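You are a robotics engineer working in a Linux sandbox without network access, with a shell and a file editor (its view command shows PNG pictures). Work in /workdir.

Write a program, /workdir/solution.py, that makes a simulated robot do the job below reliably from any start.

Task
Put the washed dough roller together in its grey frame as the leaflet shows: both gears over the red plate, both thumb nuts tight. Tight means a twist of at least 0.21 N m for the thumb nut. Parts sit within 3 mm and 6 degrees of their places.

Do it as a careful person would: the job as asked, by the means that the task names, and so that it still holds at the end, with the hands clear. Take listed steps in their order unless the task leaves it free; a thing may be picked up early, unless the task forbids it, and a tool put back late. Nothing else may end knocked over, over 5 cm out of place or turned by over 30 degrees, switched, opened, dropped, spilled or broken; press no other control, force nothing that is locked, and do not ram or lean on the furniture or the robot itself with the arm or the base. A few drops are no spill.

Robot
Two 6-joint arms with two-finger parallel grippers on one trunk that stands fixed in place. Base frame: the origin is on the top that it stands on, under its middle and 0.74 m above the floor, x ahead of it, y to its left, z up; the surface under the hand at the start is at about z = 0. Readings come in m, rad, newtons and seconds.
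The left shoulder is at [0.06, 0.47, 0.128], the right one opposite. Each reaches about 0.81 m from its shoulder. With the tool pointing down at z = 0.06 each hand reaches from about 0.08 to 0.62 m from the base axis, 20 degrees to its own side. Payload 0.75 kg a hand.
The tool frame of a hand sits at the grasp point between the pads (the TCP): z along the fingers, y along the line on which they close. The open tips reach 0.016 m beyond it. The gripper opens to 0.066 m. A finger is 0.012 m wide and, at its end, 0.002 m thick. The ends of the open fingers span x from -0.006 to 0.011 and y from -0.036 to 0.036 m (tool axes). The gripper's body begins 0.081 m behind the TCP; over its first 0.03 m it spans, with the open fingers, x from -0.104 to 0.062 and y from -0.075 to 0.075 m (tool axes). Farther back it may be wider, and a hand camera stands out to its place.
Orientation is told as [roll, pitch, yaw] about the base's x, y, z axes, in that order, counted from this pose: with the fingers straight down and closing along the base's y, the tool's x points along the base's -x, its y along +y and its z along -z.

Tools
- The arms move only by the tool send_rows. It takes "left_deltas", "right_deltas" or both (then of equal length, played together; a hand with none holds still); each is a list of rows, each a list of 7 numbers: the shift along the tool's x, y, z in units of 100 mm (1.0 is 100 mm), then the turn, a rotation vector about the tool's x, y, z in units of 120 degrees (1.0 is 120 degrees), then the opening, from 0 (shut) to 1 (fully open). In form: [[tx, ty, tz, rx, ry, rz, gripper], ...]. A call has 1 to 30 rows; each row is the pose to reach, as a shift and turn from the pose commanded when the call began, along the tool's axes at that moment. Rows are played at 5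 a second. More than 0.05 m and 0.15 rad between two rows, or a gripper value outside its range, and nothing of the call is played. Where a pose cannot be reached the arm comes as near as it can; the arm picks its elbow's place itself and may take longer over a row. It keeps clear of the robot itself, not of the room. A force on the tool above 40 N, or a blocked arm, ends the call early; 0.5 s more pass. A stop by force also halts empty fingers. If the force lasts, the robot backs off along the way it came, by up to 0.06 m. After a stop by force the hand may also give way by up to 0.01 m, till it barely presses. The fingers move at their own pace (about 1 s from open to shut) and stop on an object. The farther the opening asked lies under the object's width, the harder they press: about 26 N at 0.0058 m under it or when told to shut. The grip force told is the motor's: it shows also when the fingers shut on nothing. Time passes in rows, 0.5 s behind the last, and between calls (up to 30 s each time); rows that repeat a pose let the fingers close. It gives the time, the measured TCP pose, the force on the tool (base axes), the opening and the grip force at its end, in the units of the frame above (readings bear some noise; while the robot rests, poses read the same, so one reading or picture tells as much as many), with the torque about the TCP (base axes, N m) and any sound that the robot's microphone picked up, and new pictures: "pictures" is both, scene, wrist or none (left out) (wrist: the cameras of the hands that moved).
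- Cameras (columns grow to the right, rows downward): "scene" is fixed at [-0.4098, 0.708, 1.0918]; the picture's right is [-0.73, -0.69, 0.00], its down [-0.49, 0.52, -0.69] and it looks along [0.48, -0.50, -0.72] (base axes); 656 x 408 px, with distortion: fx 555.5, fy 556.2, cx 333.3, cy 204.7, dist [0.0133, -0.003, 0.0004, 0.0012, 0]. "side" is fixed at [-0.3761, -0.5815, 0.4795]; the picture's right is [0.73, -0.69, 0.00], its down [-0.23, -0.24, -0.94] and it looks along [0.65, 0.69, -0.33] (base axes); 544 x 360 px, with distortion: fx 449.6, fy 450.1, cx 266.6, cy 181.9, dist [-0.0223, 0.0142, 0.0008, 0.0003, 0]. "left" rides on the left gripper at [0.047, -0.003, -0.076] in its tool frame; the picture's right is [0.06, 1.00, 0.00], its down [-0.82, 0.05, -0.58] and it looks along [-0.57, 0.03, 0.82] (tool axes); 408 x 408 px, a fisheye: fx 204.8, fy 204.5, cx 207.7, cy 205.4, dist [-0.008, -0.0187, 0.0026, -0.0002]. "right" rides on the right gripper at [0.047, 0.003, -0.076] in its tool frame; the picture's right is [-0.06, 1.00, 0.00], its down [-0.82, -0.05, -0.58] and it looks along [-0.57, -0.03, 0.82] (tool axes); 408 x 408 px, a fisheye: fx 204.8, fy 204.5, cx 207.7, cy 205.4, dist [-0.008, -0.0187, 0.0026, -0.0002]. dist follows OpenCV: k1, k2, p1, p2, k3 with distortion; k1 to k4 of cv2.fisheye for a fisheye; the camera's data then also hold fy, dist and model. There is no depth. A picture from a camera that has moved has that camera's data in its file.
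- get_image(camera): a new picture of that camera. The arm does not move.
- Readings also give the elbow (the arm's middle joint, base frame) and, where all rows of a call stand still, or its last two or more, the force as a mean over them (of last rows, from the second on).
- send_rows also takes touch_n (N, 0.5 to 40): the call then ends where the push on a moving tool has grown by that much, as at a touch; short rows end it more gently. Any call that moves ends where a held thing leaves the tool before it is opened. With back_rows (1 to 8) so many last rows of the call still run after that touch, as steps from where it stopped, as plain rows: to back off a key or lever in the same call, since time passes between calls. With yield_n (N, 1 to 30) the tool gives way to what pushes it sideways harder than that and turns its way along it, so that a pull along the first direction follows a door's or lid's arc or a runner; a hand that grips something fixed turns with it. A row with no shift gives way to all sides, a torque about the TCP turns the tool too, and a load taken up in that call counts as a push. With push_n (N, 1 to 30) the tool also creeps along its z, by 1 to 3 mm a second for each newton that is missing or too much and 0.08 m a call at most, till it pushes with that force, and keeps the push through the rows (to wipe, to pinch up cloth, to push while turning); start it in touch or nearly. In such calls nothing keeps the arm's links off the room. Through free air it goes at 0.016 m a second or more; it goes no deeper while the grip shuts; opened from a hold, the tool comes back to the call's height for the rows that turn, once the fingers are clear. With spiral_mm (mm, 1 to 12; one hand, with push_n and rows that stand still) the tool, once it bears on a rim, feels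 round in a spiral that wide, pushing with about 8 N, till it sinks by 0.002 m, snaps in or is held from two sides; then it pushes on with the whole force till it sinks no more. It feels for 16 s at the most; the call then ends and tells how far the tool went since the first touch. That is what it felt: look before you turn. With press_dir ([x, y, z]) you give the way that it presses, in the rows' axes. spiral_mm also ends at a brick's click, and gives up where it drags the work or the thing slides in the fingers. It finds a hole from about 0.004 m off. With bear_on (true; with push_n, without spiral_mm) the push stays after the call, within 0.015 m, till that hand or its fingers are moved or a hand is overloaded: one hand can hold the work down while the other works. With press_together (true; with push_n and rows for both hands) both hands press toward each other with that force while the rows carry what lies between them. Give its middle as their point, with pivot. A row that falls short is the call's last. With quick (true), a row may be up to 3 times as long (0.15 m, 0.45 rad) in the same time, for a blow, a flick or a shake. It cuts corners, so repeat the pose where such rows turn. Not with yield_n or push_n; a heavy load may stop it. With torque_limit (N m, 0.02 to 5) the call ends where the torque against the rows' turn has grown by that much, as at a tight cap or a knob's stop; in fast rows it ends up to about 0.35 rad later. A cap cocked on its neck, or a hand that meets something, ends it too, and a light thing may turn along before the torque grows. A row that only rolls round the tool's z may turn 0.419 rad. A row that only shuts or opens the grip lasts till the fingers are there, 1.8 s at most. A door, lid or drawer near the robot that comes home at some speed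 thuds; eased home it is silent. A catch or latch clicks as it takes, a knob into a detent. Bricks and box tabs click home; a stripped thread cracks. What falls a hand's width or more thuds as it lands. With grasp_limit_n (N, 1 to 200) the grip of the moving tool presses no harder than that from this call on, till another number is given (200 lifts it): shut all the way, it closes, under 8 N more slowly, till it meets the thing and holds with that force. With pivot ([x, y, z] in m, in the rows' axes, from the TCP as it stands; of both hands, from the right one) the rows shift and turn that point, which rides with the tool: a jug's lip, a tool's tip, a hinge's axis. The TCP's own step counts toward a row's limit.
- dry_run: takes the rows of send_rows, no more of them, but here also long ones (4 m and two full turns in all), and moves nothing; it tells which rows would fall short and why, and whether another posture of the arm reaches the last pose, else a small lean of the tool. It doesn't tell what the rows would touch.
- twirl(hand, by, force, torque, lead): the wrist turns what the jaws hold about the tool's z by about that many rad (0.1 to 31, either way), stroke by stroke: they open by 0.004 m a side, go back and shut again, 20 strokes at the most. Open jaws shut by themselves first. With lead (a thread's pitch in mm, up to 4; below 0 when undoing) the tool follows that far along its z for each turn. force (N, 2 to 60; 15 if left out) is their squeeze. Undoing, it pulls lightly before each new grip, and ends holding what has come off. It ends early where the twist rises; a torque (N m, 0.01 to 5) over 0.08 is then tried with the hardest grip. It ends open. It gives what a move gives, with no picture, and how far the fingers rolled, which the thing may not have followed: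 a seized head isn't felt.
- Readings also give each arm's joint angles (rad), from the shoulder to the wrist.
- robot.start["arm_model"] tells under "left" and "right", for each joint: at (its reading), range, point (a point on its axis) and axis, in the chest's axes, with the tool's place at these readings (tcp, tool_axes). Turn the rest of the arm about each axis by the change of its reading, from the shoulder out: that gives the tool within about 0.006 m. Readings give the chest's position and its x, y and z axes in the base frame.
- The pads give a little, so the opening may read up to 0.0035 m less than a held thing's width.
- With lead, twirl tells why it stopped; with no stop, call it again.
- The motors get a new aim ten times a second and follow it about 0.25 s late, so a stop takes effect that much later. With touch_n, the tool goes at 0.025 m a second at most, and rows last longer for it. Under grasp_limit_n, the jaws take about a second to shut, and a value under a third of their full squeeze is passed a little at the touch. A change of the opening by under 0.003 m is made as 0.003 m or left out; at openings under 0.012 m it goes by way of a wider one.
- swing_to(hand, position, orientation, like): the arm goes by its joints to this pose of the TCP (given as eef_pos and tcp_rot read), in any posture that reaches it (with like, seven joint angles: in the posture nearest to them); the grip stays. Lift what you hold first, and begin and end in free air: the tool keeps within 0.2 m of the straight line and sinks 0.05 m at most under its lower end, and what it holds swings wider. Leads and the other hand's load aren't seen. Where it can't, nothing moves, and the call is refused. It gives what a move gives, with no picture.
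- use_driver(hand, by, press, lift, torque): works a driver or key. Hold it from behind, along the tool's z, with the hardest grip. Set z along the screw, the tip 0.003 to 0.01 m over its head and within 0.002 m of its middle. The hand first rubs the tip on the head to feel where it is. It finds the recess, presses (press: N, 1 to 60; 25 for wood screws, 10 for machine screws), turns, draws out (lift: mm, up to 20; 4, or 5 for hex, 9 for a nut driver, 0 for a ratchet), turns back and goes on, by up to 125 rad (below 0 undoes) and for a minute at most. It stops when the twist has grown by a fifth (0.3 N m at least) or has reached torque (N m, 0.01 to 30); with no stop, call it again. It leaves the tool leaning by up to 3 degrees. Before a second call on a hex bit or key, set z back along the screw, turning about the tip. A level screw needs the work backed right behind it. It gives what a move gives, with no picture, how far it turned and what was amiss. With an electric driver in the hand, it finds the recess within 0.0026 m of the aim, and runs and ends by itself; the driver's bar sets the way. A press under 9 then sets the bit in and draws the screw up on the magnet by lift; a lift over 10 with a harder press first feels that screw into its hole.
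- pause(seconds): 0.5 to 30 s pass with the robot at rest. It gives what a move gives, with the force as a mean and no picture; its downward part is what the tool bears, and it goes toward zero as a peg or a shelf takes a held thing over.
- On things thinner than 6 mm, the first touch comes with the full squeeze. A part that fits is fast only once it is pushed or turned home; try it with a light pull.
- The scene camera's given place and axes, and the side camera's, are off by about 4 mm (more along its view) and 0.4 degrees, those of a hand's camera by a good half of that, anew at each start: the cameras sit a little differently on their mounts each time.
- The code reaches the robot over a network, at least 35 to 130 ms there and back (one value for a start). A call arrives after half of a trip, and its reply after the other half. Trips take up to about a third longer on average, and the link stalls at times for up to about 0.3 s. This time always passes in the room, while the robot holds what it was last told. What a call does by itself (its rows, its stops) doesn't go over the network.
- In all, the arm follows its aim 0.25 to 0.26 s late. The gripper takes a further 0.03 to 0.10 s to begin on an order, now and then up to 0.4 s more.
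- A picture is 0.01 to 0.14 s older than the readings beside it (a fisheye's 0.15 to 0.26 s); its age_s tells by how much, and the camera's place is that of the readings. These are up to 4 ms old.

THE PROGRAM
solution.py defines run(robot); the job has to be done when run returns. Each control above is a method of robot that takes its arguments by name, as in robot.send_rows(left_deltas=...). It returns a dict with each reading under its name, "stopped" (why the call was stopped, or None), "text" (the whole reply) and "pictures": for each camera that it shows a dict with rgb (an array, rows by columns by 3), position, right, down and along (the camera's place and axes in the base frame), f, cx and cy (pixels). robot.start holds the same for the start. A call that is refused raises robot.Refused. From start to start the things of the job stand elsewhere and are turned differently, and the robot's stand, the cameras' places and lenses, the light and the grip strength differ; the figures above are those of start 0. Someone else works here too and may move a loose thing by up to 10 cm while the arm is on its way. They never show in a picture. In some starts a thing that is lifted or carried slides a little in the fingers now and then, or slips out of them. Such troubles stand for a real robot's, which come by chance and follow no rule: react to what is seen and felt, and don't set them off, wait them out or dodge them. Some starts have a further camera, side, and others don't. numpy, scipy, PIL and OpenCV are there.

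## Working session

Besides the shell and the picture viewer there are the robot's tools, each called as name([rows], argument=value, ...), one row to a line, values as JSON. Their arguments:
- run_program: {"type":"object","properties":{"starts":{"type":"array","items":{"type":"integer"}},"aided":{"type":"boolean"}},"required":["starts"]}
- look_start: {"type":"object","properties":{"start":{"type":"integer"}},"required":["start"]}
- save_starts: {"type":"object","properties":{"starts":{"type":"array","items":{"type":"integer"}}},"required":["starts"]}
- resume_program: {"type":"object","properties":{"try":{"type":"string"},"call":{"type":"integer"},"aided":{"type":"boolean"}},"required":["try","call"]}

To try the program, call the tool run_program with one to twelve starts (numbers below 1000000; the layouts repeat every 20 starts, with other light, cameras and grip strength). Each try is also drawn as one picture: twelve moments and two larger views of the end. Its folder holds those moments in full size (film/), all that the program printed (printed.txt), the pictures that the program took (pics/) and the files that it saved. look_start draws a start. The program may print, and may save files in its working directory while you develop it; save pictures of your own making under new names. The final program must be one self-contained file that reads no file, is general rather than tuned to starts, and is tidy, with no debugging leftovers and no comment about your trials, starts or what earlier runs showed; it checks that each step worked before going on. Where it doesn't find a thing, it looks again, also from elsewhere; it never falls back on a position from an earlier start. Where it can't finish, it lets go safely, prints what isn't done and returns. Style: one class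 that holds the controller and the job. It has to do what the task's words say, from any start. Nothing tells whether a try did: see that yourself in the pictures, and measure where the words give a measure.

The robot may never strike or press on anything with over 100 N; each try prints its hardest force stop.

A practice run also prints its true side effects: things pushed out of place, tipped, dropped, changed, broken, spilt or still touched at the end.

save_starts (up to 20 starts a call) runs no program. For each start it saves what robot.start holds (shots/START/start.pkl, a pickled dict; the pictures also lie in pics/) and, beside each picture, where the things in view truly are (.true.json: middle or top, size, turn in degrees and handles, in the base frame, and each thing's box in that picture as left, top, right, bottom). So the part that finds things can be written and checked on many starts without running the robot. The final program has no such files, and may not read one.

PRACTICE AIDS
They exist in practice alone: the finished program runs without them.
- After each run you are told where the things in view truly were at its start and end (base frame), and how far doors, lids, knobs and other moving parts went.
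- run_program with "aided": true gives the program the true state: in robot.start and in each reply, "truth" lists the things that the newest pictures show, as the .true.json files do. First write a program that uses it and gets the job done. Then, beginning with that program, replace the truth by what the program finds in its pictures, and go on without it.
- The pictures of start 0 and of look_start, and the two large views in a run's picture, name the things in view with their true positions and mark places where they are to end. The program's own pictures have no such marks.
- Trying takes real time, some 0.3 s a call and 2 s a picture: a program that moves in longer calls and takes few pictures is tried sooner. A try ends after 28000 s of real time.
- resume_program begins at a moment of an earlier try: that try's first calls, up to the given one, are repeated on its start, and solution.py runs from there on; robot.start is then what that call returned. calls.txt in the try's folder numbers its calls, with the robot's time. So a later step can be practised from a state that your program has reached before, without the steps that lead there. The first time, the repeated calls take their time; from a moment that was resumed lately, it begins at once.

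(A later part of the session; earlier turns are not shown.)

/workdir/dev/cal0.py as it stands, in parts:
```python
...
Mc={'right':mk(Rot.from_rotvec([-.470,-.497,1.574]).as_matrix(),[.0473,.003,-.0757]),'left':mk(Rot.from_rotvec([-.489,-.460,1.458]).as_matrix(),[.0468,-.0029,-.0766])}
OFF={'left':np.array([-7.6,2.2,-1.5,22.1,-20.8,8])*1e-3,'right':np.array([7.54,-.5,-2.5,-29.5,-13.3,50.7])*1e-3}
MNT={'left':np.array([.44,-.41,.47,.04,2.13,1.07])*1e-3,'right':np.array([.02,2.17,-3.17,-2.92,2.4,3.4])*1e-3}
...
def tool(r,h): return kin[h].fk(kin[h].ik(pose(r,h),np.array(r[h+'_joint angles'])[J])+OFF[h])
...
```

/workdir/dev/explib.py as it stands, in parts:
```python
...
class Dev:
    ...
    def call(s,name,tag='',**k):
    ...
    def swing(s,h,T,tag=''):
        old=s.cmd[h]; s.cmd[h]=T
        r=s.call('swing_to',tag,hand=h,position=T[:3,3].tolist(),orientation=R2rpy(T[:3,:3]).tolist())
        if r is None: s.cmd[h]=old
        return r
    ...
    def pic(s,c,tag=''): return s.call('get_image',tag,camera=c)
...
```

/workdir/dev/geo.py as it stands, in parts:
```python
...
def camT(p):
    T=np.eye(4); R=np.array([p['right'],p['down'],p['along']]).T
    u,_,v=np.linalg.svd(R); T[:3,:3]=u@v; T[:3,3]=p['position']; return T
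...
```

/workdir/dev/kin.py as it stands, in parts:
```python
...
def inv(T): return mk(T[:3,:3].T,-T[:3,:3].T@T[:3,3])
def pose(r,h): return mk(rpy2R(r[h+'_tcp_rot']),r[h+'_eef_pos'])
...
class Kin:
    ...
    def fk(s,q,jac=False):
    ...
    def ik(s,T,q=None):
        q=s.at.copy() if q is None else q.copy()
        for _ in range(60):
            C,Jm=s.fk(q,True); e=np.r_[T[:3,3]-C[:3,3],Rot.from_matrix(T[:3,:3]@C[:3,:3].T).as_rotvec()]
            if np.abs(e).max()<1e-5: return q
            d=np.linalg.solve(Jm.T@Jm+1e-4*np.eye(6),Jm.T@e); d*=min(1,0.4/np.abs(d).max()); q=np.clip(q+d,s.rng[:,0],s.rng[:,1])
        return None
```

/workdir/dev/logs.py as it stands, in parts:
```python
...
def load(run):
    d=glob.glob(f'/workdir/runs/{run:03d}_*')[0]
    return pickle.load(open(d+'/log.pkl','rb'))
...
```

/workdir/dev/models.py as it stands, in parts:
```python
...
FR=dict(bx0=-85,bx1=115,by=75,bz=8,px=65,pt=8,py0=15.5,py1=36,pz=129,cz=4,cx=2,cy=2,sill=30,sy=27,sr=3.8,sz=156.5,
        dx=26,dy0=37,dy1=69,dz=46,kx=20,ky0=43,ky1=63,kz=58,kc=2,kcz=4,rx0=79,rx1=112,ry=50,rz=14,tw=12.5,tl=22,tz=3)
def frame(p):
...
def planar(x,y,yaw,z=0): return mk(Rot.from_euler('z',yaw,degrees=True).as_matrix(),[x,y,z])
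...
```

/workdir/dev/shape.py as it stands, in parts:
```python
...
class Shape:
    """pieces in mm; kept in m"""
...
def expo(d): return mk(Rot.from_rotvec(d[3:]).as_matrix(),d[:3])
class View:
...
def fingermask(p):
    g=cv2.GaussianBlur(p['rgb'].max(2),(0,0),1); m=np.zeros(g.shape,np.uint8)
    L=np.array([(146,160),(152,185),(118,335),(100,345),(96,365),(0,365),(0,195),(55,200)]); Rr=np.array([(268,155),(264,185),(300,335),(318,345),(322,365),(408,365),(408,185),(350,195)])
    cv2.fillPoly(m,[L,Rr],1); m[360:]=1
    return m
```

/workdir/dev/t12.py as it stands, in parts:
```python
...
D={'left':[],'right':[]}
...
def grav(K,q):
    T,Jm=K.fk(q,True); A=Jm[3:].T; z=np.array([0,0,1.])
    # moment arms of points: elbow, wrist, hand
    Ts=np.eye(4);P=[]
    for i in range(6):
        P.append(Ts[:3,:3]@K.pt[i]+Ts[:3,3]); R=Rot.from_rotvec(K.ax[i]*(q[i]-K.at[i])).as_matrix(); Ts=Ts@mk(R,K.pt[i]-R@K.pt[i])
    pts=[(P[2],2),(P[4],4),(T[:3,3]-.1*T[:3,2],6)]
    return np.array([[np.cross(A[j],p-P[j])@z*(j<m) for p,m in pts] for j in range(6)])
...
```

View /workdir/v/a.png

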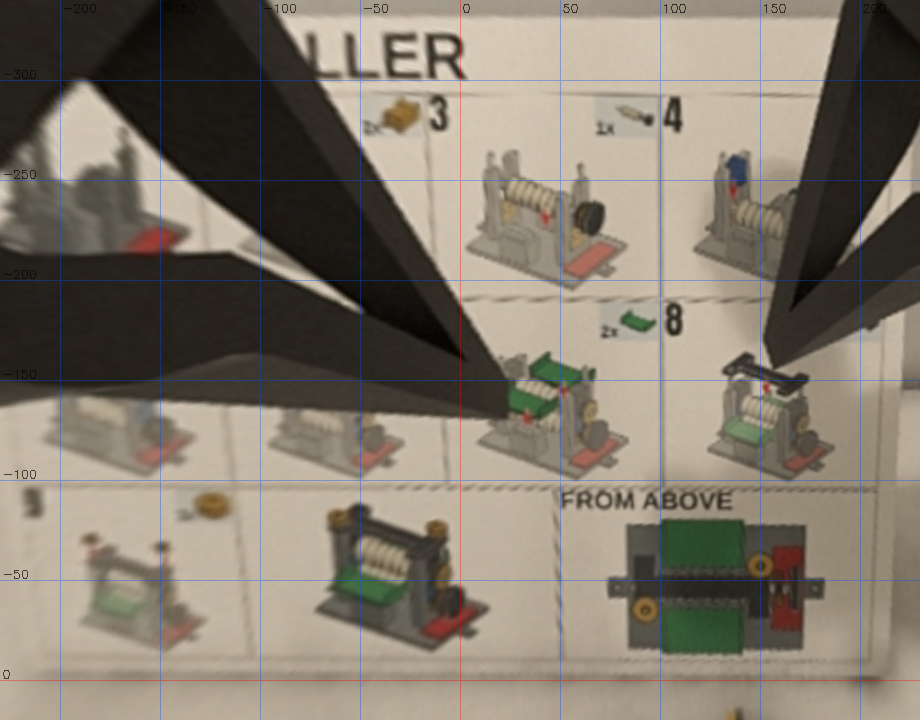

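```bash
cd /workdir/dev; cat > plot.py <<'E'
import numpy as np, cv2
COL=dict(r=(0,0,255),b=(255,0,0),g=(0,150,0),k=(0,0,0),m=(200,0,200),c=(180,180,0))
def panel(series,title='',w=320,h=280):
    im=np.full((h,w,3),255,np.uint8); series=[s for s in series if len(s[0])]
    if not series: return im
    X=np.concatenate([s[0] for s in series]);Y=np.concatenate([s[1] for s in series])
    def ax(V):
        lo,hi=V.min(),V.max(); d=max(hi-lo,1e-9); st=10**np.floor(np.log10(d/3)); st*=[1,2,5,10][np.searchsorted([1.6,3.5,7.5],d/3/st)]
        return lo-.06*d,hi+.06*d,np.arange(np.ceil(lo/st),np.floor(hi/st)+1)*st
    x0,x1,xt=ax(X);y0,y1,yt=ax(Y); f=lambda x,y:(int(30+(x-x0)/(x1-x0)*(w-35)),int(h-18-(y-y0)/(y1-y0)*(h-35)))
    for x in xt: cv2.line(im,f(x,y0),f(x,y1),(220,)*3); cv2.putText(im,f'{x:.4g}',(f(x,y0)[0]-10,h-4),0,.35,(0,0,0))
    for y in yt: cv2.line(im,f(x0,y),f(x1,y),(220,)*3 if abs(y)>1e-12 else (130,)*3); cv2.putText(im,f'{y:.4g}',(0,f(x0,y)[1]+4),0,.35,(0,0,0))
    for x,y,c in series:
        P=[f(a,b) for a,b in zip(x,y)]
        for p in P: cv2.circle(im,p,3 if 'o' in c else 1,COL[c[0]],-1)
        if '-' in c: cv2.polylines(im,[np.array(P)],False,COL[c[0]])
    cv2.putText(im,title,(35,12),0,.45,(0,0,0)); return im
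def save(ps,cols,fn='../v/a.png'):
    ps=list(ps)
    while len(ps)%cols: ps.append(ps[0]*0+255)
    cv2.imwrite(fn,np.vstack([np.hstack(ps[i:i+cols]) for i in range(0,len(ps),cols)]))
E
sed -i '/^import matplotlib/,$d' t12.py; cat >> t12.py <<'E'
from plot import *
ps=[]
for h in D:
    print(h,np.std([d[6] for d in D[h]],0)*1e3,np.mean([d[6] for d in D[h]],0)*1e3)
    for j in range(6):
        S=[]
        for run,qm,qc,dq,dl,hold,_,F in D[h]:
            if abs(dq[j])<.02 or np.sign(dq[j])!=np.sign(dl[j]): continue
            g=grav(kin[h],qm)[j]@[.5,.5,1]
            S.append(([g if j in(1,2,3,4) else qm[1]],[(qc-qm)[j]*1e3],('r' if dq[j]>0 else 'b')+('o' if hold else '.')))
        ps.append(panel(S,f'{h} {j}'))
save(ps,6)
E
python t12.py
```

```text
left [0.65 0.94 1.23 0.79 1.16 1.07] [-0.15  1.07 -0.86  0.04 -0.11  0.1 ]
right [0.8  1.12 1.45 2.44 1.49 2.54] [-0.94 -0.37  0.78  0.65  0.02 -1.66]
```

View /workdir/v/a.png

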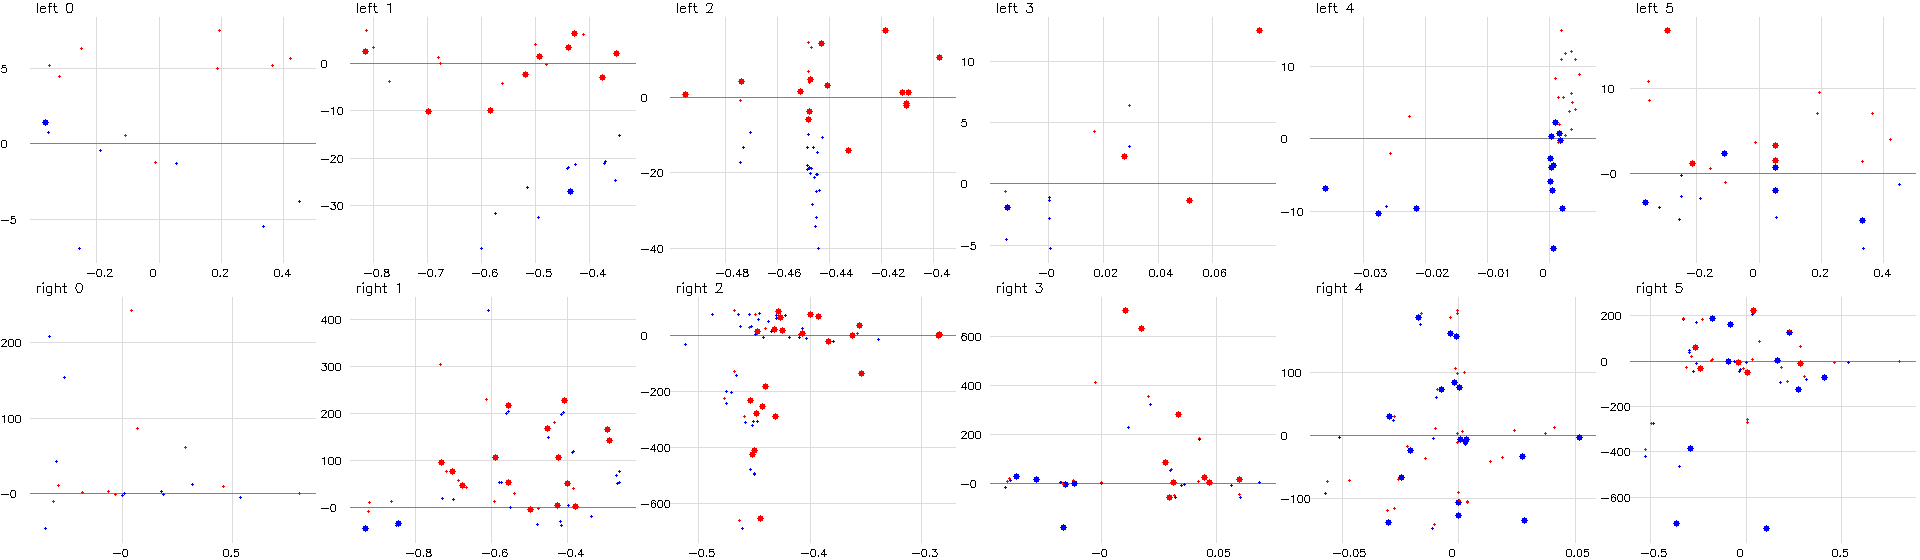

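```bash
cd /workdir/dev; cat > t13.py <<'E'
from cal0 import *; from plot import *
R=[(kin['left'].ik(k['cmd']['left'],np.array(r['left_joint angles'])[J]),kin['left'].ik(pose(r,'left'),np.array(r['left_joint angles'])[J]),np.array(r['left_joint angles'])[J]) for n,k,r in load(4) if k.get('tag')=='hyst']
R=np.array(R); R=(R-R[0,0])*1e3; t=np.arange(len(R))
save([panel([(t,R[:,0,j],'k-'),(t,R[:,1,j],'r-'),(t,R[:,2,j],'b.')],str(j),600,380) for j in range(6)],3)
print([r['text'] for n,k,r in load(4) if k.get('tag')=='hyst'][3])
E
python t13.py
```

```text
clock: 6.1
left_eef_pos: [0.2783, 0.088, 0.1919]
left_tcp_rot: [0.021, 0.02, 0.004]
left_ft_force: [-8.6, 15.2, -8.3]
left_torque: [-0.26, -0.22, -0.04]
left_gripper_width: 0.0659
left_finger_force: 0.0
left_joint angles: [1.049, 0.298, 0.0, 1.292, 0.007, 1.58, 1.052]
left_elbow: [0.1319, 0.3439, 0.3969]
right_eef_pos: [0.3321, -0.3482, 0.2417]
right_tcp_rot: [-0.014, 0.03, -0.002]
right_ft_force: [11.2, 6.4, 6.0]
right_torque: [-0.1, 0.35, -0.03]
right_gripper_width: 0.0659
right_finger_force: 0.2
right_joint angles: [0.421, -0.18, 0.0, 1.726, 0.0, 1.63, 0.422]
right_elbow: [0.0641, -0.468, 0.434]
left joints allow a turn about the tool's z of: [4.014, -1.92]
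chest position: [-0.0002, 0.0002, 0.1281]
chest axes: [[1.0, 0.0, 0.0], [0.0, 1.0, 0.0], [0.0, 0.0, 1.0]]
```

View /workdir/v/a.png

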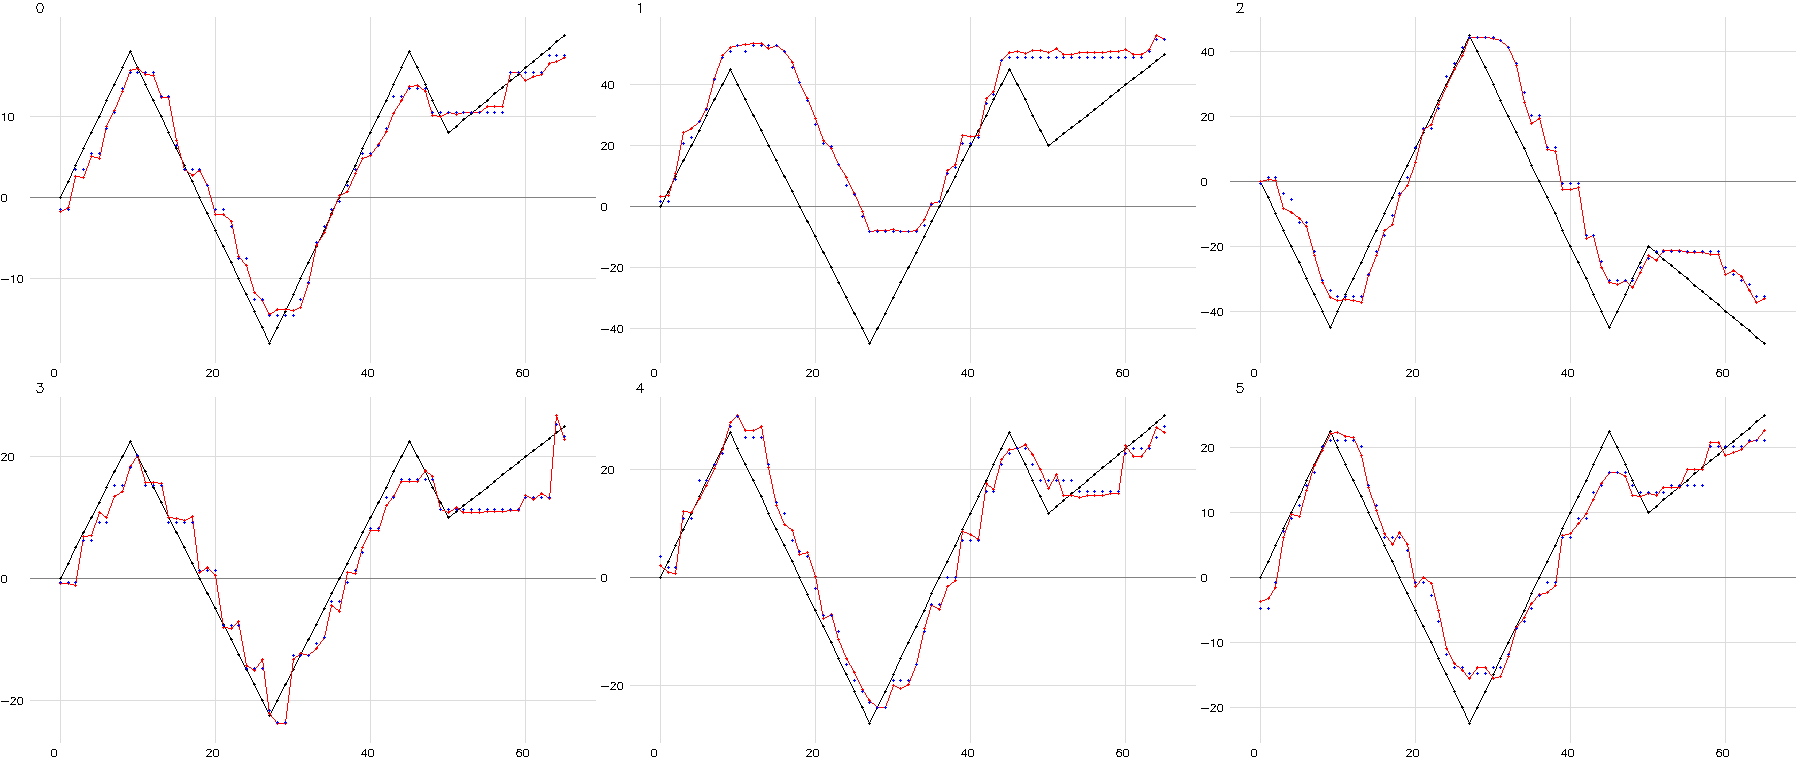

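```bash
cd /workdir/dev; cat > e3.py <<'E'
import sys; sys.path.insert(0,'/workdir/dev')
from kin import Kin,J
np.set_printoptions(suppress=True,linewidth=200,precision=1)
def run(robot):
    d=Dev(robot); K={h:Kin(robot.start,h) for h in('left','right')}; rng=np.random.default_rng(1)
    Q=lambda h:np.array(d.last[h+'_joint angles'])[J]
    def qs(h,Qs,tag,qt):
        rows=[]
        for q in Qs:
            D=inv(d.cmd[h])@K[h].fk(q); rows.append([float(v) for v in list(D[:3,3]*10)+list(Rot.from_matrix(D[:3,:3]).as_rotvec()/np.radians(120))+[1]])
        d.cmd[h]=K[h].fk(Qs[-1]); r=d.call('send_rows',tag,**{h+'_deltas':rows}); d.log[-1][1].update(qc=Qs[-1],qt=qt,h=h)
        return K[h].ik(pose(r,h),Qs[-1])
    band=np.array([3,17,10,4,4,5])*1e-3; mid=np.array([0,-20,-6,0,-1,0])*1e-3
    try:
        d.swing('right',P(0.3,-0.4,0.28)); d.swing('left',P(0.3,0.4,0.28))
        for h,sg in(('left',1),('right',-1)):
            d.swing(h,P(.29,.07*sg,.21)); q0=K[h].ik(d.cmd[h],Q(h))
            for name,amp,n in(('A',1.5,12),('B',2.2,20)):
                for i in range(7):
                    qt=q0+rng.uniform(-1,1,6)*.012
                    qm=qs(h,[qt+mid+band*amp*(-1)**k*(1-k/n) for k in range(n+1)]+[qt+mid],name,qt); print(h,name,(qm-qt)*1e3)
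                    if h=='left' and name=='A': d.pic(h,f'{name}{i}')
            for name,n in(('C',2),('D',8)):
                for i in range(7):
                    qt=q0+rng.uniform(-1,1,6)*.012; s=np.array([1,1,1,1,-1,1]); a=qt+mid-s*(band+.02); b=qt+mid+s*band
                    qm=qs(h,[a,a]+[a+(b-a)*np.sin(np.pi/2*k/n) for k in range(1,n+1)]+[b],name,qt); print(h,name,(qm-qt)*1e3)
                    if h=='left' and name=='D': d.pic(h,f'{name}{i}')
            d.swing(h,P(0.3,0.4*sg,0.28))
    finally: d.save()
E
cat explib.py e3.py > ../solution.py
```

```text
(no output)
```

run_program(starts=[0,9,16], aided=true)

```text
start 0: the program crashed; ended at 78 s after 32 calls; force stops 0; side effects: none; picture: runs/005_start0/film.png
truly, at the start (base frame, m): lower bearing block middle [0.151, 0.135, 0.009], turned 105.0 degrees; lower bearing block middle [0.443, -0.132, 0.009], turned 74.0 degrees; middle bearing block middle [0.109, -0.023, 0.021], turned -29.0 degrees; middle bearing block middle [0.127, -0.113, 0.021], turned 94.0 degrees; upper bearing block middle [0.138, 0.071, 0.019], turned 54.0 degrees; upper bearing block middle [0.512, -0.27, 0.019], turned 116.0 degrees; handwheel roller middle [0.142, 0.269, 0.036], turned -76.0 degrees; plain roller middle [0.227, 0.299, 0.036], turned -76.0 degrees; dough chute middle [0.396, 0.149, 0.017], turned -129.0 degrees; dough chute middle [0.35, -0.195, 0.017], turned -93.0 degrees; bridge bar middle [0.412, -0.015, 0.006], turned -87.0 degrees; thumb nut middle [0.599, 0.288, 0.008], turned 32.0 degrees; thumb nut middle [0.188, -0.162, 0.008], turned 17.0 degrees; dough roller leaflet middle [0.577, 0.006, 0.133], turned -90.0 degrees; roller rest middle [0.181, 0.294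, 0.02], turned -76.0 degrees
truly, at the end (base frame, m): lower bearing block middle [0.151, 0.135, 0.009], turned 105.0 degrees; lower bearing block middle [0.443, -0.132, 0.009], turned 74.0 degrees; middle bearing block middle [0.109, -0.023, 0.021], turned -29.0 degrees; middle bearing block middle [0.127, -0.113, 0.021], turned 94.0 degrees; upper bearing block middle [0.138, 0.071, 0.019], turned 54.0 degrees; upper bearing block middle [0.512, -0.27, 0.019], turned 116.0 degrees; handwheel roller middle [0.142, 0.269, 0.036], turned -76.0 degrees; plain roller middle [0.227, 0.299, 0.036], turned -76.0 degrees; dough chute middle [0.396, 0.149, 0.017], turned -129.0 degrees; dough chute middle [0.35, -0.195, 0.017], turned -93.0 degrees; bridge bar middle [0.412, -0.015, 0.006], turned -87.0 degrees; thumb nut middle [0.599, 0.288, 0.008], turned 32.0 degrees; thumb nut middle [0.188, -0.162, 0.008], turned 17.0 degrees; dough roller leaflet middle [0.577, 0.006, 0.133], turned -90.0 degrees; roller rest middle [0.181, 0.294, 0.02], turned -76.0 degrees
left A [ 1.3  1.6  0.1 -1.3  0.3  0.1]
left A [-3.   6.8  8.6  2.7 -3.4  0.3]
left A [ -0.3  -1.2  19.7   2.  -11.3  -4. ]
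left A [1.5 8.8 1.7 1.6 2.4 1.6]
left A [-1.6 -3.3  0.1  2.7  3.5  0. ]
left A [ 1.3 10.8  3.  -2.3  2.5 -1.1]
left A [-0.4  1.6 -3.2  1.7  3.8 -1.6]
left B [-1.8  4.7  5.9  0.6 -4.7 -2.6]
left B [-1.1  6.  -8.8 -0.2  6.6 -4.4]
left B [-1.3  2.   5.2  0.9 -3.4 -3.4]
left B [-1.1  0.5  6.3  2.5 -2.  -3.7]
left B [-0.3 -0.2  3.2  0.  -4.6 -3. ]
left B [-1.   0.2  1.1  3.   1.   0.8]
left B [-1.4  0.4 -4.7  0.7 -2.2 -3.1]
left C [ 4.7 -2.4  7.   3.4 -5.   9.7]
left C [-0.7 -2.   6.8  3.   0.3  3.1]
left C [ 0.9  2.3  4.4  0.9 -3.7  2.6]
left C [ -3.2   7.9 -10.5   5.5   5.8   0.9]
left C [-0.8 -6.3 13.4  4.  -6.7  0.2]
left C [ 5.3 -4.6 14.   1.6 -5.1  7.1]
left C [ 3.9  2.   4.3  2.4 -3.   6.1]
REFUSED send_rows D row 1 steps farther than a row can; nothing moved
Traceback (most recent call last):
  File "solution.py", line 71, in run
    qm=qs(h,[a,a]+[a+(b-a)*np.sin(np.pi/2*k/n) for k in range(1,n+1)]+[b],name,qt); print(h,name,(qm-qt)*1e3)
  File "solution.py", line 57, in qs
    return K[h].ik(pose(r,h),Qs[-1])
                   ~~~~^^^^^
  File "solution.py", line 9, in pose
    def pose(r,h): return mk(rpy2R(r[h+'_tcp_rot']),r[h+'_eef_pos'])
                                   ~^^^^^^^^^^^^^^
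TypeError: 'NoneType' object is not subscriptable

start 9: the program crashed; ended at 73 s after 32 calls; force stops 0; side effects: none; picture: runs/005_start9/film.png
truly, at the start (base frame, m): lower bearing block middle [0.119, -0.212, 0.009], turned 95.0 degrees; lower bearing block middle [0.299, -0.304, 0.009], turned 21.0 degrees; middle bearing block middle [0.224, -0.173, 0.021], turned 72.0 degrees; middle bearing block middle [0.146, -0.143, 0.021], turned -176.0 degrees; upper bearing block middle [0.36, -0.308, 0.019], turned 4.0 degrees; upper bearing block middle [0.228, -0.255, 0.019], turned -116.0 degrees; handwheel roller middle [0.202, 0.317, 0.036], turned -94.0 degrees; plain roller middle [0.292, 0.319, 0.036], turned -94.0 degrees; dough chute middle [0.392, 0.162, 0.017], turned -104.0 degrees; dough chute middle [0.374, -0.159, 0.017], turned -71.0 degrees; bridge bar middle [0.432, -0.012, 0.006], turned -90.0 degrees; thumb nut middle [0.037, 0.097, 0.008], turned 14.0 degrees; thumb nut middle [0.436, -0.342, 0.008], turned -102.0 degrees; roller rest middle [0.247, 0.328, 0.02], turned -94.0 degrees
truly, at the end (base frame, m): lower bearing block middle [0.119, -0.212, 0.009], turned 95.0 degrees; lower bearing block middle [0.299, -0.304, 0.009], turned 21.0 degrees; middle bearing block middle [0.224, -0.173, 0.021], turned 72.0 degrees; middle bearing block middle [0.146, -0.143, 0.021], turned -176.0 degrees; upper bearing block middle [0.36, -0.308, 0.019], turned 4.0 degrees; upper bearing block middle [0.228, -0.255, 0.019], turned -116.0 degrees; handwheel roller middle [0.202, 0.317, 0.036], turned -94.0 degrees; plain roller middle [0.292, 0.319, 0.036], turned -94.0 degrees; dough chute middle [0.392, 0.162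, 0.017], turned -104.0 degrees; dough chute middle [0.374, -0.159, 0.017], turned -71.0 degrees; bridge bar middle [0.432, -0.012, 0.006], turned -90.0 degrees; thumb nut middle [0.037, 0.097, 0.008], turned 14.0 degrees; thumb nut middle [0.436, -0.342, 0.008], turned -102.0 degrees; dough roller leaflet middle [0.584, 0.02, 0.133], turned -90.0 degrees; roller rest middle [0.247, 0.328, 0.02], turned -94.0 degrees
left A [-0.6 -3.7 -4.1 -0.9  3.   2.3]
left A [ 1.6 10.3 -4.7  1.6  2.1 -1.1]
left A [-1.6  2.7  3.2  1.4 -3.8 -0.3]
left A [ 0.  11.  -2.5  0.1 -3.3  0. ]
left A [-1.2  1.3  5.8  0.9 -5.5  0.4]
left A [ 2.4  6.9  8.6 -2.1 -3.8  2. ]
left A [ 1.  -1.8  7.8  0.7 -1.9 -0.2]
left B [-2.1  5.4  0.8  1.6 -2.  -3.9]
left B [ 1.5  3.2  5.9 -0.6 -4.5  3.1]
left B [-0.8 14.3  6.2  0.8 -6.4 -0. ]
left B [-2.2  1.4 -7.6  1.6  4.6  1.2]
left B [ 1.   9.4  3.1  0.8 -3.4  2.3]
left B [  1.5  12.7 -10.2   0.1   5.    2. ]
left B [ 1.2  2.9  9.   1.8 -6.1  1.6]
left C [  6.   -8.1  18.8   1.2 -11.2   7.9]
left C [ 7.  -1.7  7.1 -0.4 -4.4  8.5]
left C [  1.6 -14.2  23.9   2.6 -11.4   5.3]
left C [ 3.3 -6.4 11.7 -0.5 -5.5  5.1]
left C [ 4.9 -3.1  9.5 -1.6 -4.3  7.6]
left C [ 1.5  2.6  3.7  0.9 -4.7  4.3]
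left C [ 2.8  5.5 -0.5  0.6 -2.8  4.8]
REFUSED send_rows D row 1 steps farther than a row can; nothing moved
Traceback (most recent call last):
  File "solution.py", line 71, in run
    qm=qs(h,[a,a]+[a+(b-a)*np.sin(np.pi/2*k/n) for k in range(1,n+1)]+[b],name,qt); print(h,name,(qm-qt)*1e3)
  File "solution.py", line 57, in qs
    return K[h].ik(pose(r,h),Qs[-1])
                   ~~~~^^^^^
  File "solution.py", line 9, in pose
    def pose(r,h): return mk(rpy2R(r[h+'_tcp_rot']),r[h+'_eef_pos'])
                                   ~^^^^^^^^^^^^^^
TypeError: 'NoneType' object is not subscriptable

start 16: the program crashed; ended at 74 s after 32 calls; force stops 0; side effects: none; picture: runs/005_start16/film.png
truly, at the start (base frame, m): lower bearing block middle [0.383, -0.365, 0.009], turned 101.0 degrees; lower bearing block middle [0.176, -0.245, 0.009], turned -5.0 degrees; middle bearing block middle [0.087, 0.026, 0.021], turned -26.0 degrees; middle bearing block middle [0.368, -0.097, 0.021], turned -87.0 degrees; upper bearing block middle [0.202, -0.151, 0.019], turned 171.0 degrees; upper bearing block middle [0.079, -0.133, 0.019], turned -24.0 degrees; handwheel roller middle [0.135, 0.246, 0.036], turned -91.0 degrees; plain roller middle [0.225, 0.253, 0.036], turned -91.0 degrees; dough chute middle [0.335, 0.206, 0.017], turned 61.0 degrees; dough chute middle [0.477, -0.267, 0.017], turned -27.0 degrees; bridge bar middle [0.365, 0.033, 0.006], turned -93.0 degrees; thumb nut middle [0.466, 0.306, 0.008], turned 150.0 degrees; thumb nut middle [0.339, -0.164, 0.008], turned 33.0 degrees; roller rest middle [0.18, 0.259, 0.02], turned -91.0 degrees
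truly, at the end (base frame, m): lower bearing block middle [0.383, -0.365, 0.009], turned 101.0 degrees; lower bearing block middle [0.176, -0.245, 0.009], turned -5.0 degrees; middle bearing block middle [0.087, 0.026, 0.021], turned -26.0 degrees; middle bearing block middle [0.368, -0.097, 0.021], turned -87.0 degrees; upper bearing block middle [0.202, -0.151, 0.019], turned 171.0 degrees; upper bearing block middle [0.079, -0.133, 0.019], turned -24.0 degrees; handwheel roller middle [0.135, 0.246, 0.036], turned -91.0 degrees; plain roller middle [0.225, 0.253, 0.036], turned -91.0 degrees; dough chute middle [0.335, 0.206, 0.017], turned 61.0 degrees; dough chute middle [0.477, -0.267, 0.017], turned -27.0 degrees; bridge bar middle [0.365, 0.033, 0.006], turned -93.0 degrees; thumb nut middle [0.466, 0.306, 0.008], turned 150.0 degrees; thumb nut middle [0.339, -0.164, 0.008], turned 33.0 degrees; dough roller leaflet middle [0.523, 0.038, 0.133], turned -89.0 degrees; roller rest middle [0.18, 0.259, 0.02], turned -91.0 degrees
left A [ 0.7  0.4  1.3 -0.4  0.7  1.6]
left A [-0.8 10.2  6.6  0.8 -3.7 -1.6]
left A [ 0.4  3.  -2.9 -2.2  2.3  0.4]
left A [ 0.   7.7  8.  -0.6 -5.2  2. ]
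left A [ 1.7 -1.5  0.3  1.   0.5  4.2]
left A [ 1.   9.7  4.3  0.7 -3.   3.8]
left A [ 0.6  2.3 -2.9 -2.7  0.4 -0.9]
left B [ 1.4  7.1 -1.6 -0.6 -1.5  2.5]
left B [ 0.1  3.6 -4.7 -1.5  5.2  1.7]
left B [-0.9  2.5  4.5 -1.8 -2.4 -0.2]
left B [-0.9  2.9 -0.4 -1.   0.3 -2.8]
left B [ 1.1 -1.7 -1.2  0.2 -1.   0.5]
left B [ 2.4  6.8 -3.4  0.2  1.9  1. ]
left B [ 2.3 -0.5  6.1 -0.2 -4.5  0.6]
left C [  2.   -9.9  21.9   0.2 -10.7   6.8]
left C [ 2.6  0.1  8.3  3.2 -5.5  3.4]
left C [-2.9 -1.   8.5  3.3 -6.5  1.9]
left C [ 2.8  4.2  3.   0.1 -2.5  6.6]
left C [ 0.9  1.4  3.8  4.6 -2.   6. ]
left C [ 0.8  2.6  2.3  4.4 -1.3  1.8]
left C [ 1.5 -1.7  7.3  1.5 -5.1 -0.4]
REFUSED send_rows D row 1 steps farther than a row can; nothing moved
Traceback (most recent call last):
  File "solution.py", line 71, in run
    qm=qs(h,[a,a]+[a+(b-a)*np.sin(np.pi/2*k/n) for k in range(1,n+1)]+[b],name,qt); print(h,name,(qm-qt)*1e3)
  File "solution.py", line 57, in qs
    return K[h].ik(pose(r,h),Qs[-1])
                   ~~~~^^^^^
  File "solution.py", line 9, in pose
    def pose(r,h): return mk(rpy2R(r[h+'_tcp_rot']),r[h+'_eef_pos'])
                                   ~^^^^^^^^^^^^^^
TypeError: 'NoneType' object is not subscriptable
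```

```bash
ls /workdir/runs; ls -la --time-style=full-iso /workdir/runs/*/log.pkl
```

```text
002_start5
003_start0
004_start0
005_start0
005_start16
005_start9
-rw-r--r-- 1 agent agent 18442029 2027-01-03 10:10:16.837239694 +0000 /workdir/runs/003_start0/log.pkl
-rw-r--r-- 1 agent agent 15538781 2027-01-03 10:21:30.677268116 +0000 /workdir/runs/004_start0/log.pkl
-rw-r--r-- 1 agent agent  6043381 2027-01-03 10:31:39.737421058 +0000 /workdir/runs/005_start0/log.pkl
-rw-r--r-- 1 agent agent  6042847 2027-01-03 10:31:39.553293797 +0000 /workdir/runs/005_start16/log.pkl
-rw-r--r-- 1 agent agent  6042933 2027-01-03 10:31:36.815128048 +0000 /workdir/runs/005_start9/log.pkl
```

```bash
cd /workdir/dev; cat > t13.py <<'E'
from cal0 import *; from plot import *
np.set_printoptions(suppress=True,precision=1,linewidth=200)
S=Shape(frame(dict(FR,pz=128,sz=156,dx=25.7,dy0=37.2,dy1=68.7,dz=45.6,kz=58.3,kcz=4.7,rz=12.5)),2); K=kin['left']
L=pickle.load(open('../runs/005_start0/log.pkl','rb')); last=None
def dT(A,B): return np.r_[(A[:3,3]-B[:3,3])*1e3,Rot.from_matrix(A[:3,:3]@B[:3,:3].T).as_rotvec()*1e3]
M=Mc['left']@expo(MNT['left']); F=planar(.2746,.0184,-90)
for n,k,r in L:
    if 'qt' in k:
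        last=r; qt=k['qt']; qr=np.array(r['left_joint angles'])[J]
        if k['tag']!='B': print(k['tag'],'q',(qr-qt)*1e3,'tcp-fk(q)',dT(pose(r,'left'),K.fk(qr)),'fk(q)-target',dT(K.fk(qr),K.fk(qt)))
    if n=='get_image':
        p=r['pictures']['left']; v=View(p,fingermask(p)); T,q=fit(v,S,inv(K.fk(qr+OFF['left'])@M)@F); Tt=F@inv(T)@inv(M)
        print('     cam',round(q,2),'vs fk(q)',dT(Tt,K.fk(qr+OFF['left'])),'vs tcp',dT(Tt,tool(last,'left')),'vs piccam',dT(Tt,K.fk(K.ik(camT(p)@inv(Mc['left']),qr)+OFF['left'])))
E
python t13.py
```

```text
A q [ 2.2  1.9 -0.7 -1.5  2.2 -1. ] tcp-fk(q) [ 0.5 -0.  -0.1 -1.4 -0.5  2.1] fk(q)-target [-0.7 -0.2 -0.7  3.7  0.4 -3.1]
     cam 0.73 vs fk(q) [ 0.2 -1.  -1.6 -0.2 -1.7  1.1] vs tcp [-0.3 -1.  -1.5  1.1 -1.2 -1. ] vs piccam [-0.4 -1.1 -1.7 -0.3 -2.1 -0.7]
A q [-2.4  5.8  8.6  0.6 -4.4  0.2] tcp-fk(q) [-0.2  0.  -0.4  0.5  2.8  0.6] fk(q)-target [ 0.7  0.6 -5.2  8.4  5.5  2.5]
     cam 0.75 vs fk(q) [-0.4 -1.2 -1.7  3.9 -0.7 -0.7] vs tcp [-0.3 -1.2 -1.3  3.4 -3.4 -1.3] vs piccam [-0.5 -1.1 -1.2  1.9 -0.8  0.2]
A q [ -0.4  -1.3  20.5   3.4 -10.5  -3.5] tcp-fk(q) [ 0.4 -0.2  0.2 -0.7 -2.  -0.5] fk(q)-target [-1.3  1.2 -5.6  5.8  7.3 -3.3]
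     cam 0.74 vs fk(q) [ 0.2 -1.3 -0.9  1.3 -3.8 -1. ] vs tcp [-0.1 -1.2 -1.2  2.  -1.8 -0.5] vs piccam [-0.6 -1.3 -1.1  1.3 -1.8 -0.7]
A q [2.6 8.4 3.8 1.5 2.1 1.6] tcp-fk(q) [ 0.6 -0.   0.4 -1.2 -0.6  1.1] fk(q)-target [-1.5 -0.4 -5.  11.5  8.4 -1.1]
     cam 0.74 vs fk(q) [ 0.2 -1.2 -0.7  0.9 -3.5  0.6] vs tcp [-0.4 -1.1 -1.1  2.  -2.8 -0.4] vs piccam [-0.4 -1.2 -1.1  1.4 -2.  -0.7]
A q [-1.6 -2.7  0.8  2.6  2.8 -0.1] tcp-fk(q) [-0.   0.   0.5 -0.6 -0.2  0.2] fk(q)-target [-0.3  0.9  1.  -0.5  2.7  1.3]
     cam 0.74 vs fk(q) [-0.  -1.  -1.   1.8 -1.6 -0.9] vs tcp [ 0.  -1.  -1.5  2.4 -1.4 -1.1] vs piccam [-0.2 -1.1 -1.4  0.7 -0.7 -0.6]
A q [ 2.1  9.9  5.8 -2.4 -0.  -1.9] tcp-fk(q) [0.4 0.1 0.4 0.5 0.3 1.6] fk(q)-target [-0.5 -0.1 -6.3 14.8  5.7 -3.8]
     cam 0.74 vs fk(q) [ 0.1 -0.9 -1.1  1.5 -1.4  0.9] vs tcp [-0.2 -1.  -1.5  1.  -1.7 -0.6] vs piccam [-0.4 -1.1 -1.3  0.6 -1.2 -0.4]
A q [-0.4 -0.   0.7  0.8  1.3 -0.3] tcp-fk(q) [-0.  -0.4  0.4 -0.3  0.9 -1.4] fk(q)-target [-0.2  0.4 -0.2  1.4  1.7  0.1]
     cam 0.73 vs fk(q) [-0.3 -1.5 -1.   0.9 -1.9 -1.9] vs tcp [-0.3 -1.1 -1.4  1.2 -2.8 -0.4] vs piccam [-0.4 -1.3 -1.2  0.5 -0.9 -0.2]
C q [ 4.6 -2.8  7.9  4.3 -4.3 10.5] tcp-fk(q) [ 0.3 -0.2  0.1 -0.6 -1.3 -0.9] fk(q)-target [-3.  -0.8 -1.1 -1.5  4.2  5.6]
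C q [-1.1 -2.6  9.3  4.1  0.4  3. ] tcp-fk(q) [ 0.3 -0.4  0.5 -1.2 -1.9 -0.3] fk(q)-target [-1.2  1.5 -1.6  4.   7.1  3.8]
C q [ 1.   2.5  5.6  0.8 -2.   2.8] tcp-fk(q) [ 0.3 -0.5  0.4 -2.7 -1.5 -0.2] fk(q)-target [-0.7  0.  -2.8  4.9  3.8  1.8]
C q [-1.3  6.5 -9.7  5.   5.7  1.4] tcp-fk(q) [ 0.8  0.2 -0.4  0.4  0.8  1.4] fk(q)-target [ 0.2 -1.2 -0.1 -0.3  5.6  2.4]
C q [-1.4 -7.2 14.6  4.5 -6.5  1.8] tcp-fk(q) [ 0.  -0.3 -0.  -0.1 -0.7 -2.1] fk(q)-target [-1.1  1.5 -1.1 -1.4  4.4  2.8]
C q [ 5.8 -4.4 14.7  3.1 -6.3  7.2] tcp-fk(q) [ 0.4  0.3  0.3  1.  -1.2  0.5] fk(q)-target [-3.7 -0.1 -2.4  2.   4.8  1.2]
C q [14.9 16.8 15.   3.7  0.2  1.3] tcp-fk(q) [-0.2 -0.1 -0.2  0.5  0.1 -0.7] fk(q)-target [ -7.3  -2.6 -12.2  25.8  19.2 -13.8]
```

```bash
cd /workdir/dev; cat > t13.py <<'E'
from cal0 import *; from plot import *
np.set_printoptions(suppress=True,precision=2,linewidth=200)
K=kin['left']; ps=[]
for L,tags in((load(4),['hyst']),(pickle.load(open('../runs/005_start0/log.pkl','rb')),'ABC')):
    R=[]
    for n,k,r in L:
        if k.get('tag') and k['tag'] in tags and 'left_ft_force' in r:
            qr=np.array(r['left_joint angles'])[J]; qm=K.ik(pose(r,'left'),qr); qc=K.ik(k['cmd']['left'],qr); Jm=K.fk(qm,True)[1]
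            R.append(((qc-(qm+qr)/2)*1e3,Jm.T@np.r_[r['left_ft_force'],r['left_torque']]))
    R=np.array(R)
    for j in range(6):
        c=np.polyfit(R[:,1,j],R[:,0,j],1); print(j,'kp',1e3/c[0],'off',c[1],'res',np.std(R[:,0,j]-np.polyval(c,R[:,1,j])))
        ps.append(panel([(R[:,0,j],R[:,1,j],'ro')],str(j)))
    if len(tags)==1:
        t=np.arange(len(R))
        for j in range(6): ps.append(panel([(t,R[:,1,j],'r-')],str(j)))
save(ps,6)
E
python t13.py
```

```text
0 kp -273.984151236806 off 0.11797175725484399 res 2.1558907716584352
1 kp 171.59763562691356 off -20.144977009724123 res 10.704556313295317
2 kp -585.9159526272106 off -6.125276543876722 res 4.420154213891157
3 kp -72.131128741638 off 0.7881696800489706 res 2.555487013439104
4 kp 910.7447649412925 off -0.5369182646001963 res 3.3496813730157746
5 kp -12.8499853940754 off -0.9835462465531527 res 2.8775876181060838
0 kp -427.09487449009606 off 0.7501292603148979 res 1.8778699970410946
1 kp -185.54169767887177 off -17.869992503577055 res 4.485599879083203
2 kp -891.5141693686936 off -7.6243762669334005 res 7.253192659773668
3 kp -375.6005800898388 off -0.5584523343903908 res 1.571790141466058
4 kp -723.180958072404 off -1.3374500807406766 res 4.098236772064883
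5 kp 50.45061360522469 off 1.3211027680052818 res 2.294199982945721
```

View /workdir/v/a.png

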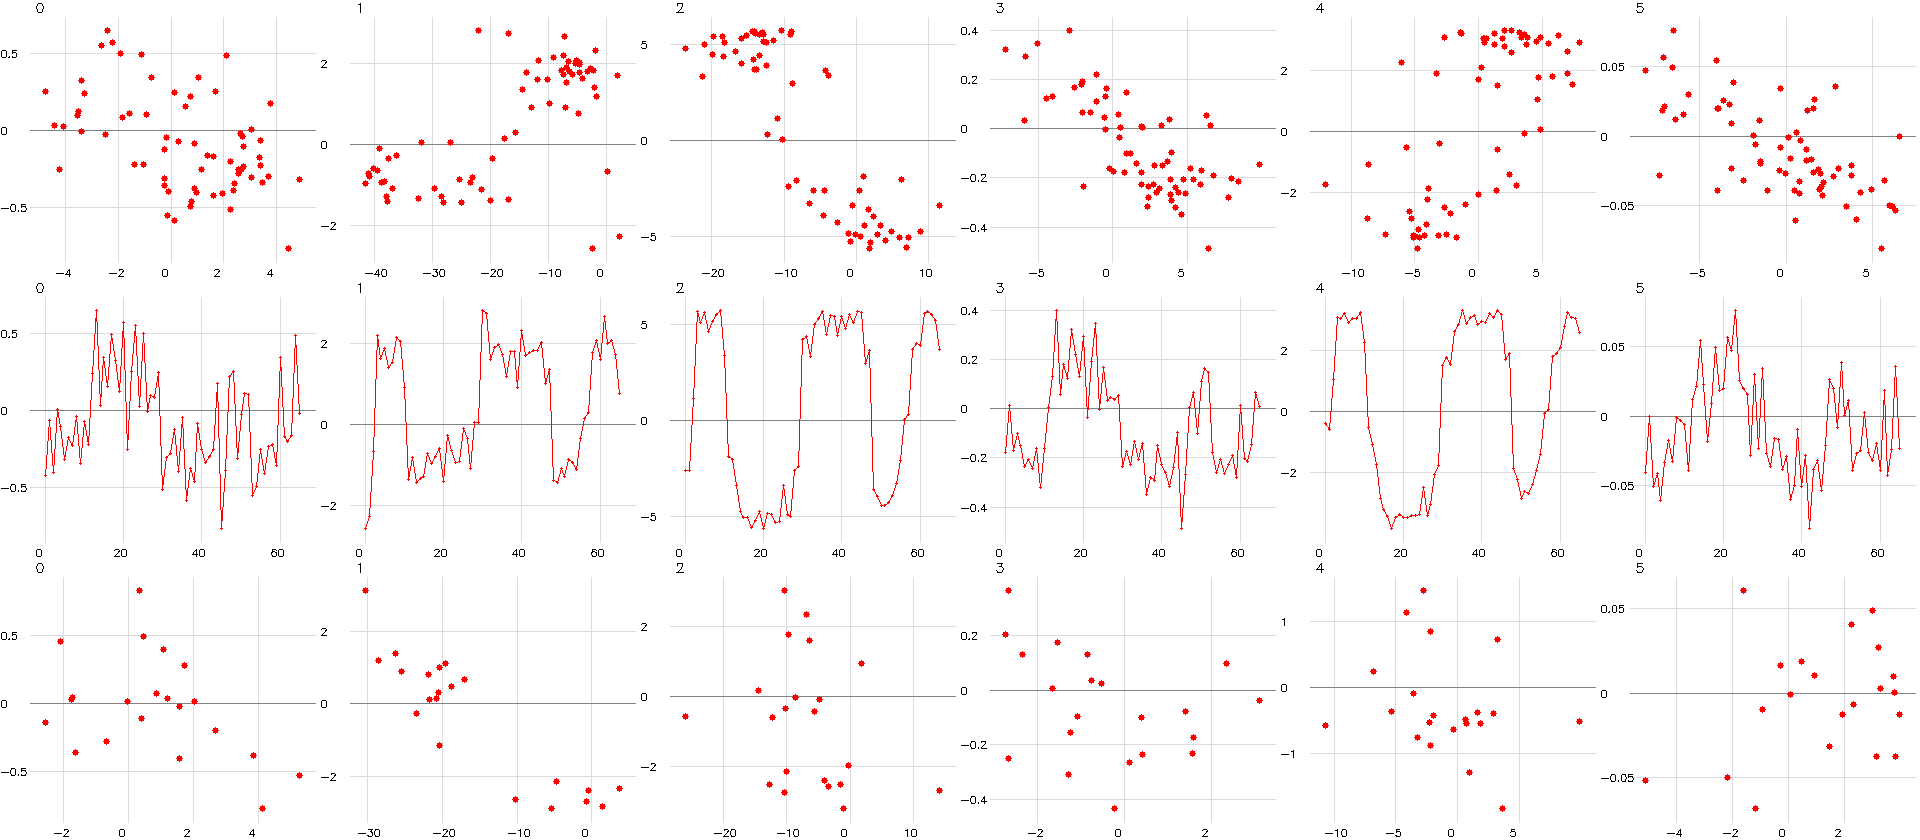

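```bash
cd /workdir/dev; cat > e4.py <<'E'
import sys; sys.path.insert(0,'/workdir/dev')
from kin import Kin,J
def run(robot):
    d=Dev(robot); K={h:Kin(robot.start,h) for h in('left','right')}; rng=np.random.default_rng(1)
    Q=lambda h:np.array(d.last[h+'_joint angles'])[J]
    def qs(h,Qs,tag,qt):
        rows=[]
        for q in Qs:
            D=inv(d.cmd[h])@K[h].fk(q); rows.append([float(v) for v in list(D[:3,3]*10)+list(Rot.from_matrix(D[:3,:3]).as_rotvec()/np.radians(120))+[1]])
        d.cmd[h]=K[h].fk(Qs[-1]); r=d.call('send_rows',tag,**{h+'_deltas':rows}); d.log[-1][1].update(qc=Qs[-1],qt=qt,h=h)
    try:
        d.swing('right',P(0.3,-0.4,0.28)); h='left'
        d.swing(h,P(.29,.07,.21)); q0=K[h].ik(d.cmd[h],Q(h)); q=q0.copy()
        for j,st in enumerate([1,2.5,2.5,2,2,2]):
            for i in range(24):
                q=q+np.eye(6)[j]*st*1e-3*(-1 if j in(1,3,4) else 1)*(1 if i<16 or j in (1,2) else -1); qs(h,[q],f'ramp{j}',q)
        s=np.array([1,1,1,1,-1,1])
        for name,n,tgt in(('same',6,0),('var',6,1)):
            for i in range(10):
                b=q0+tgt*rng.uniform(-1,1,6)*.012; a=b-s*np.array([.02,.05,.04,.025,.025,.025])
                qs(h,[(a+q)/2,a,a]+[a+(b-a)*np.sin(np.pi/2*k/n) for k in range(1,n+1)]+[b],name,b); q=b
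    finally: d.save()
E
cat explib.py e4.py > ../solution.py
cat > t13.py <<'E'
from cal0 import *; from plot import *
np.set_printoptions(suppress=True,precision=1,linewidth=200)
K=kin['left']; L=load(6); ps=[]
for j in range(6):
    R=np.array([(k['qc'],K.ik(pose(r,'left'),k['qc']),np.array(r['left_joint angles'])[J]) for n,k,r in L if k.get('tag')==f'ramp{j}']); t=np.arange(len(R)); R=R*1e3
    ps.append(panel([(t,R[:,0,j]-R[0,0,j],'k-')]+[(t,R[:,2,i]-R[0,2,i],'rgbmck'[i]+'o-') for i in range(6)],str(j),600,380))
save(ps,3)
for n,k,r in L:
    if k.get('tag') in('same','var'): print(k['tag'],(np.array(r['left_joint angles'])[J]-k['qc'])*1e3,(pose(r,'left')-K.fk(k['qc']))[:3,3]*1e3,r['left_ft_force'])
E
```

```text
(no output)
```

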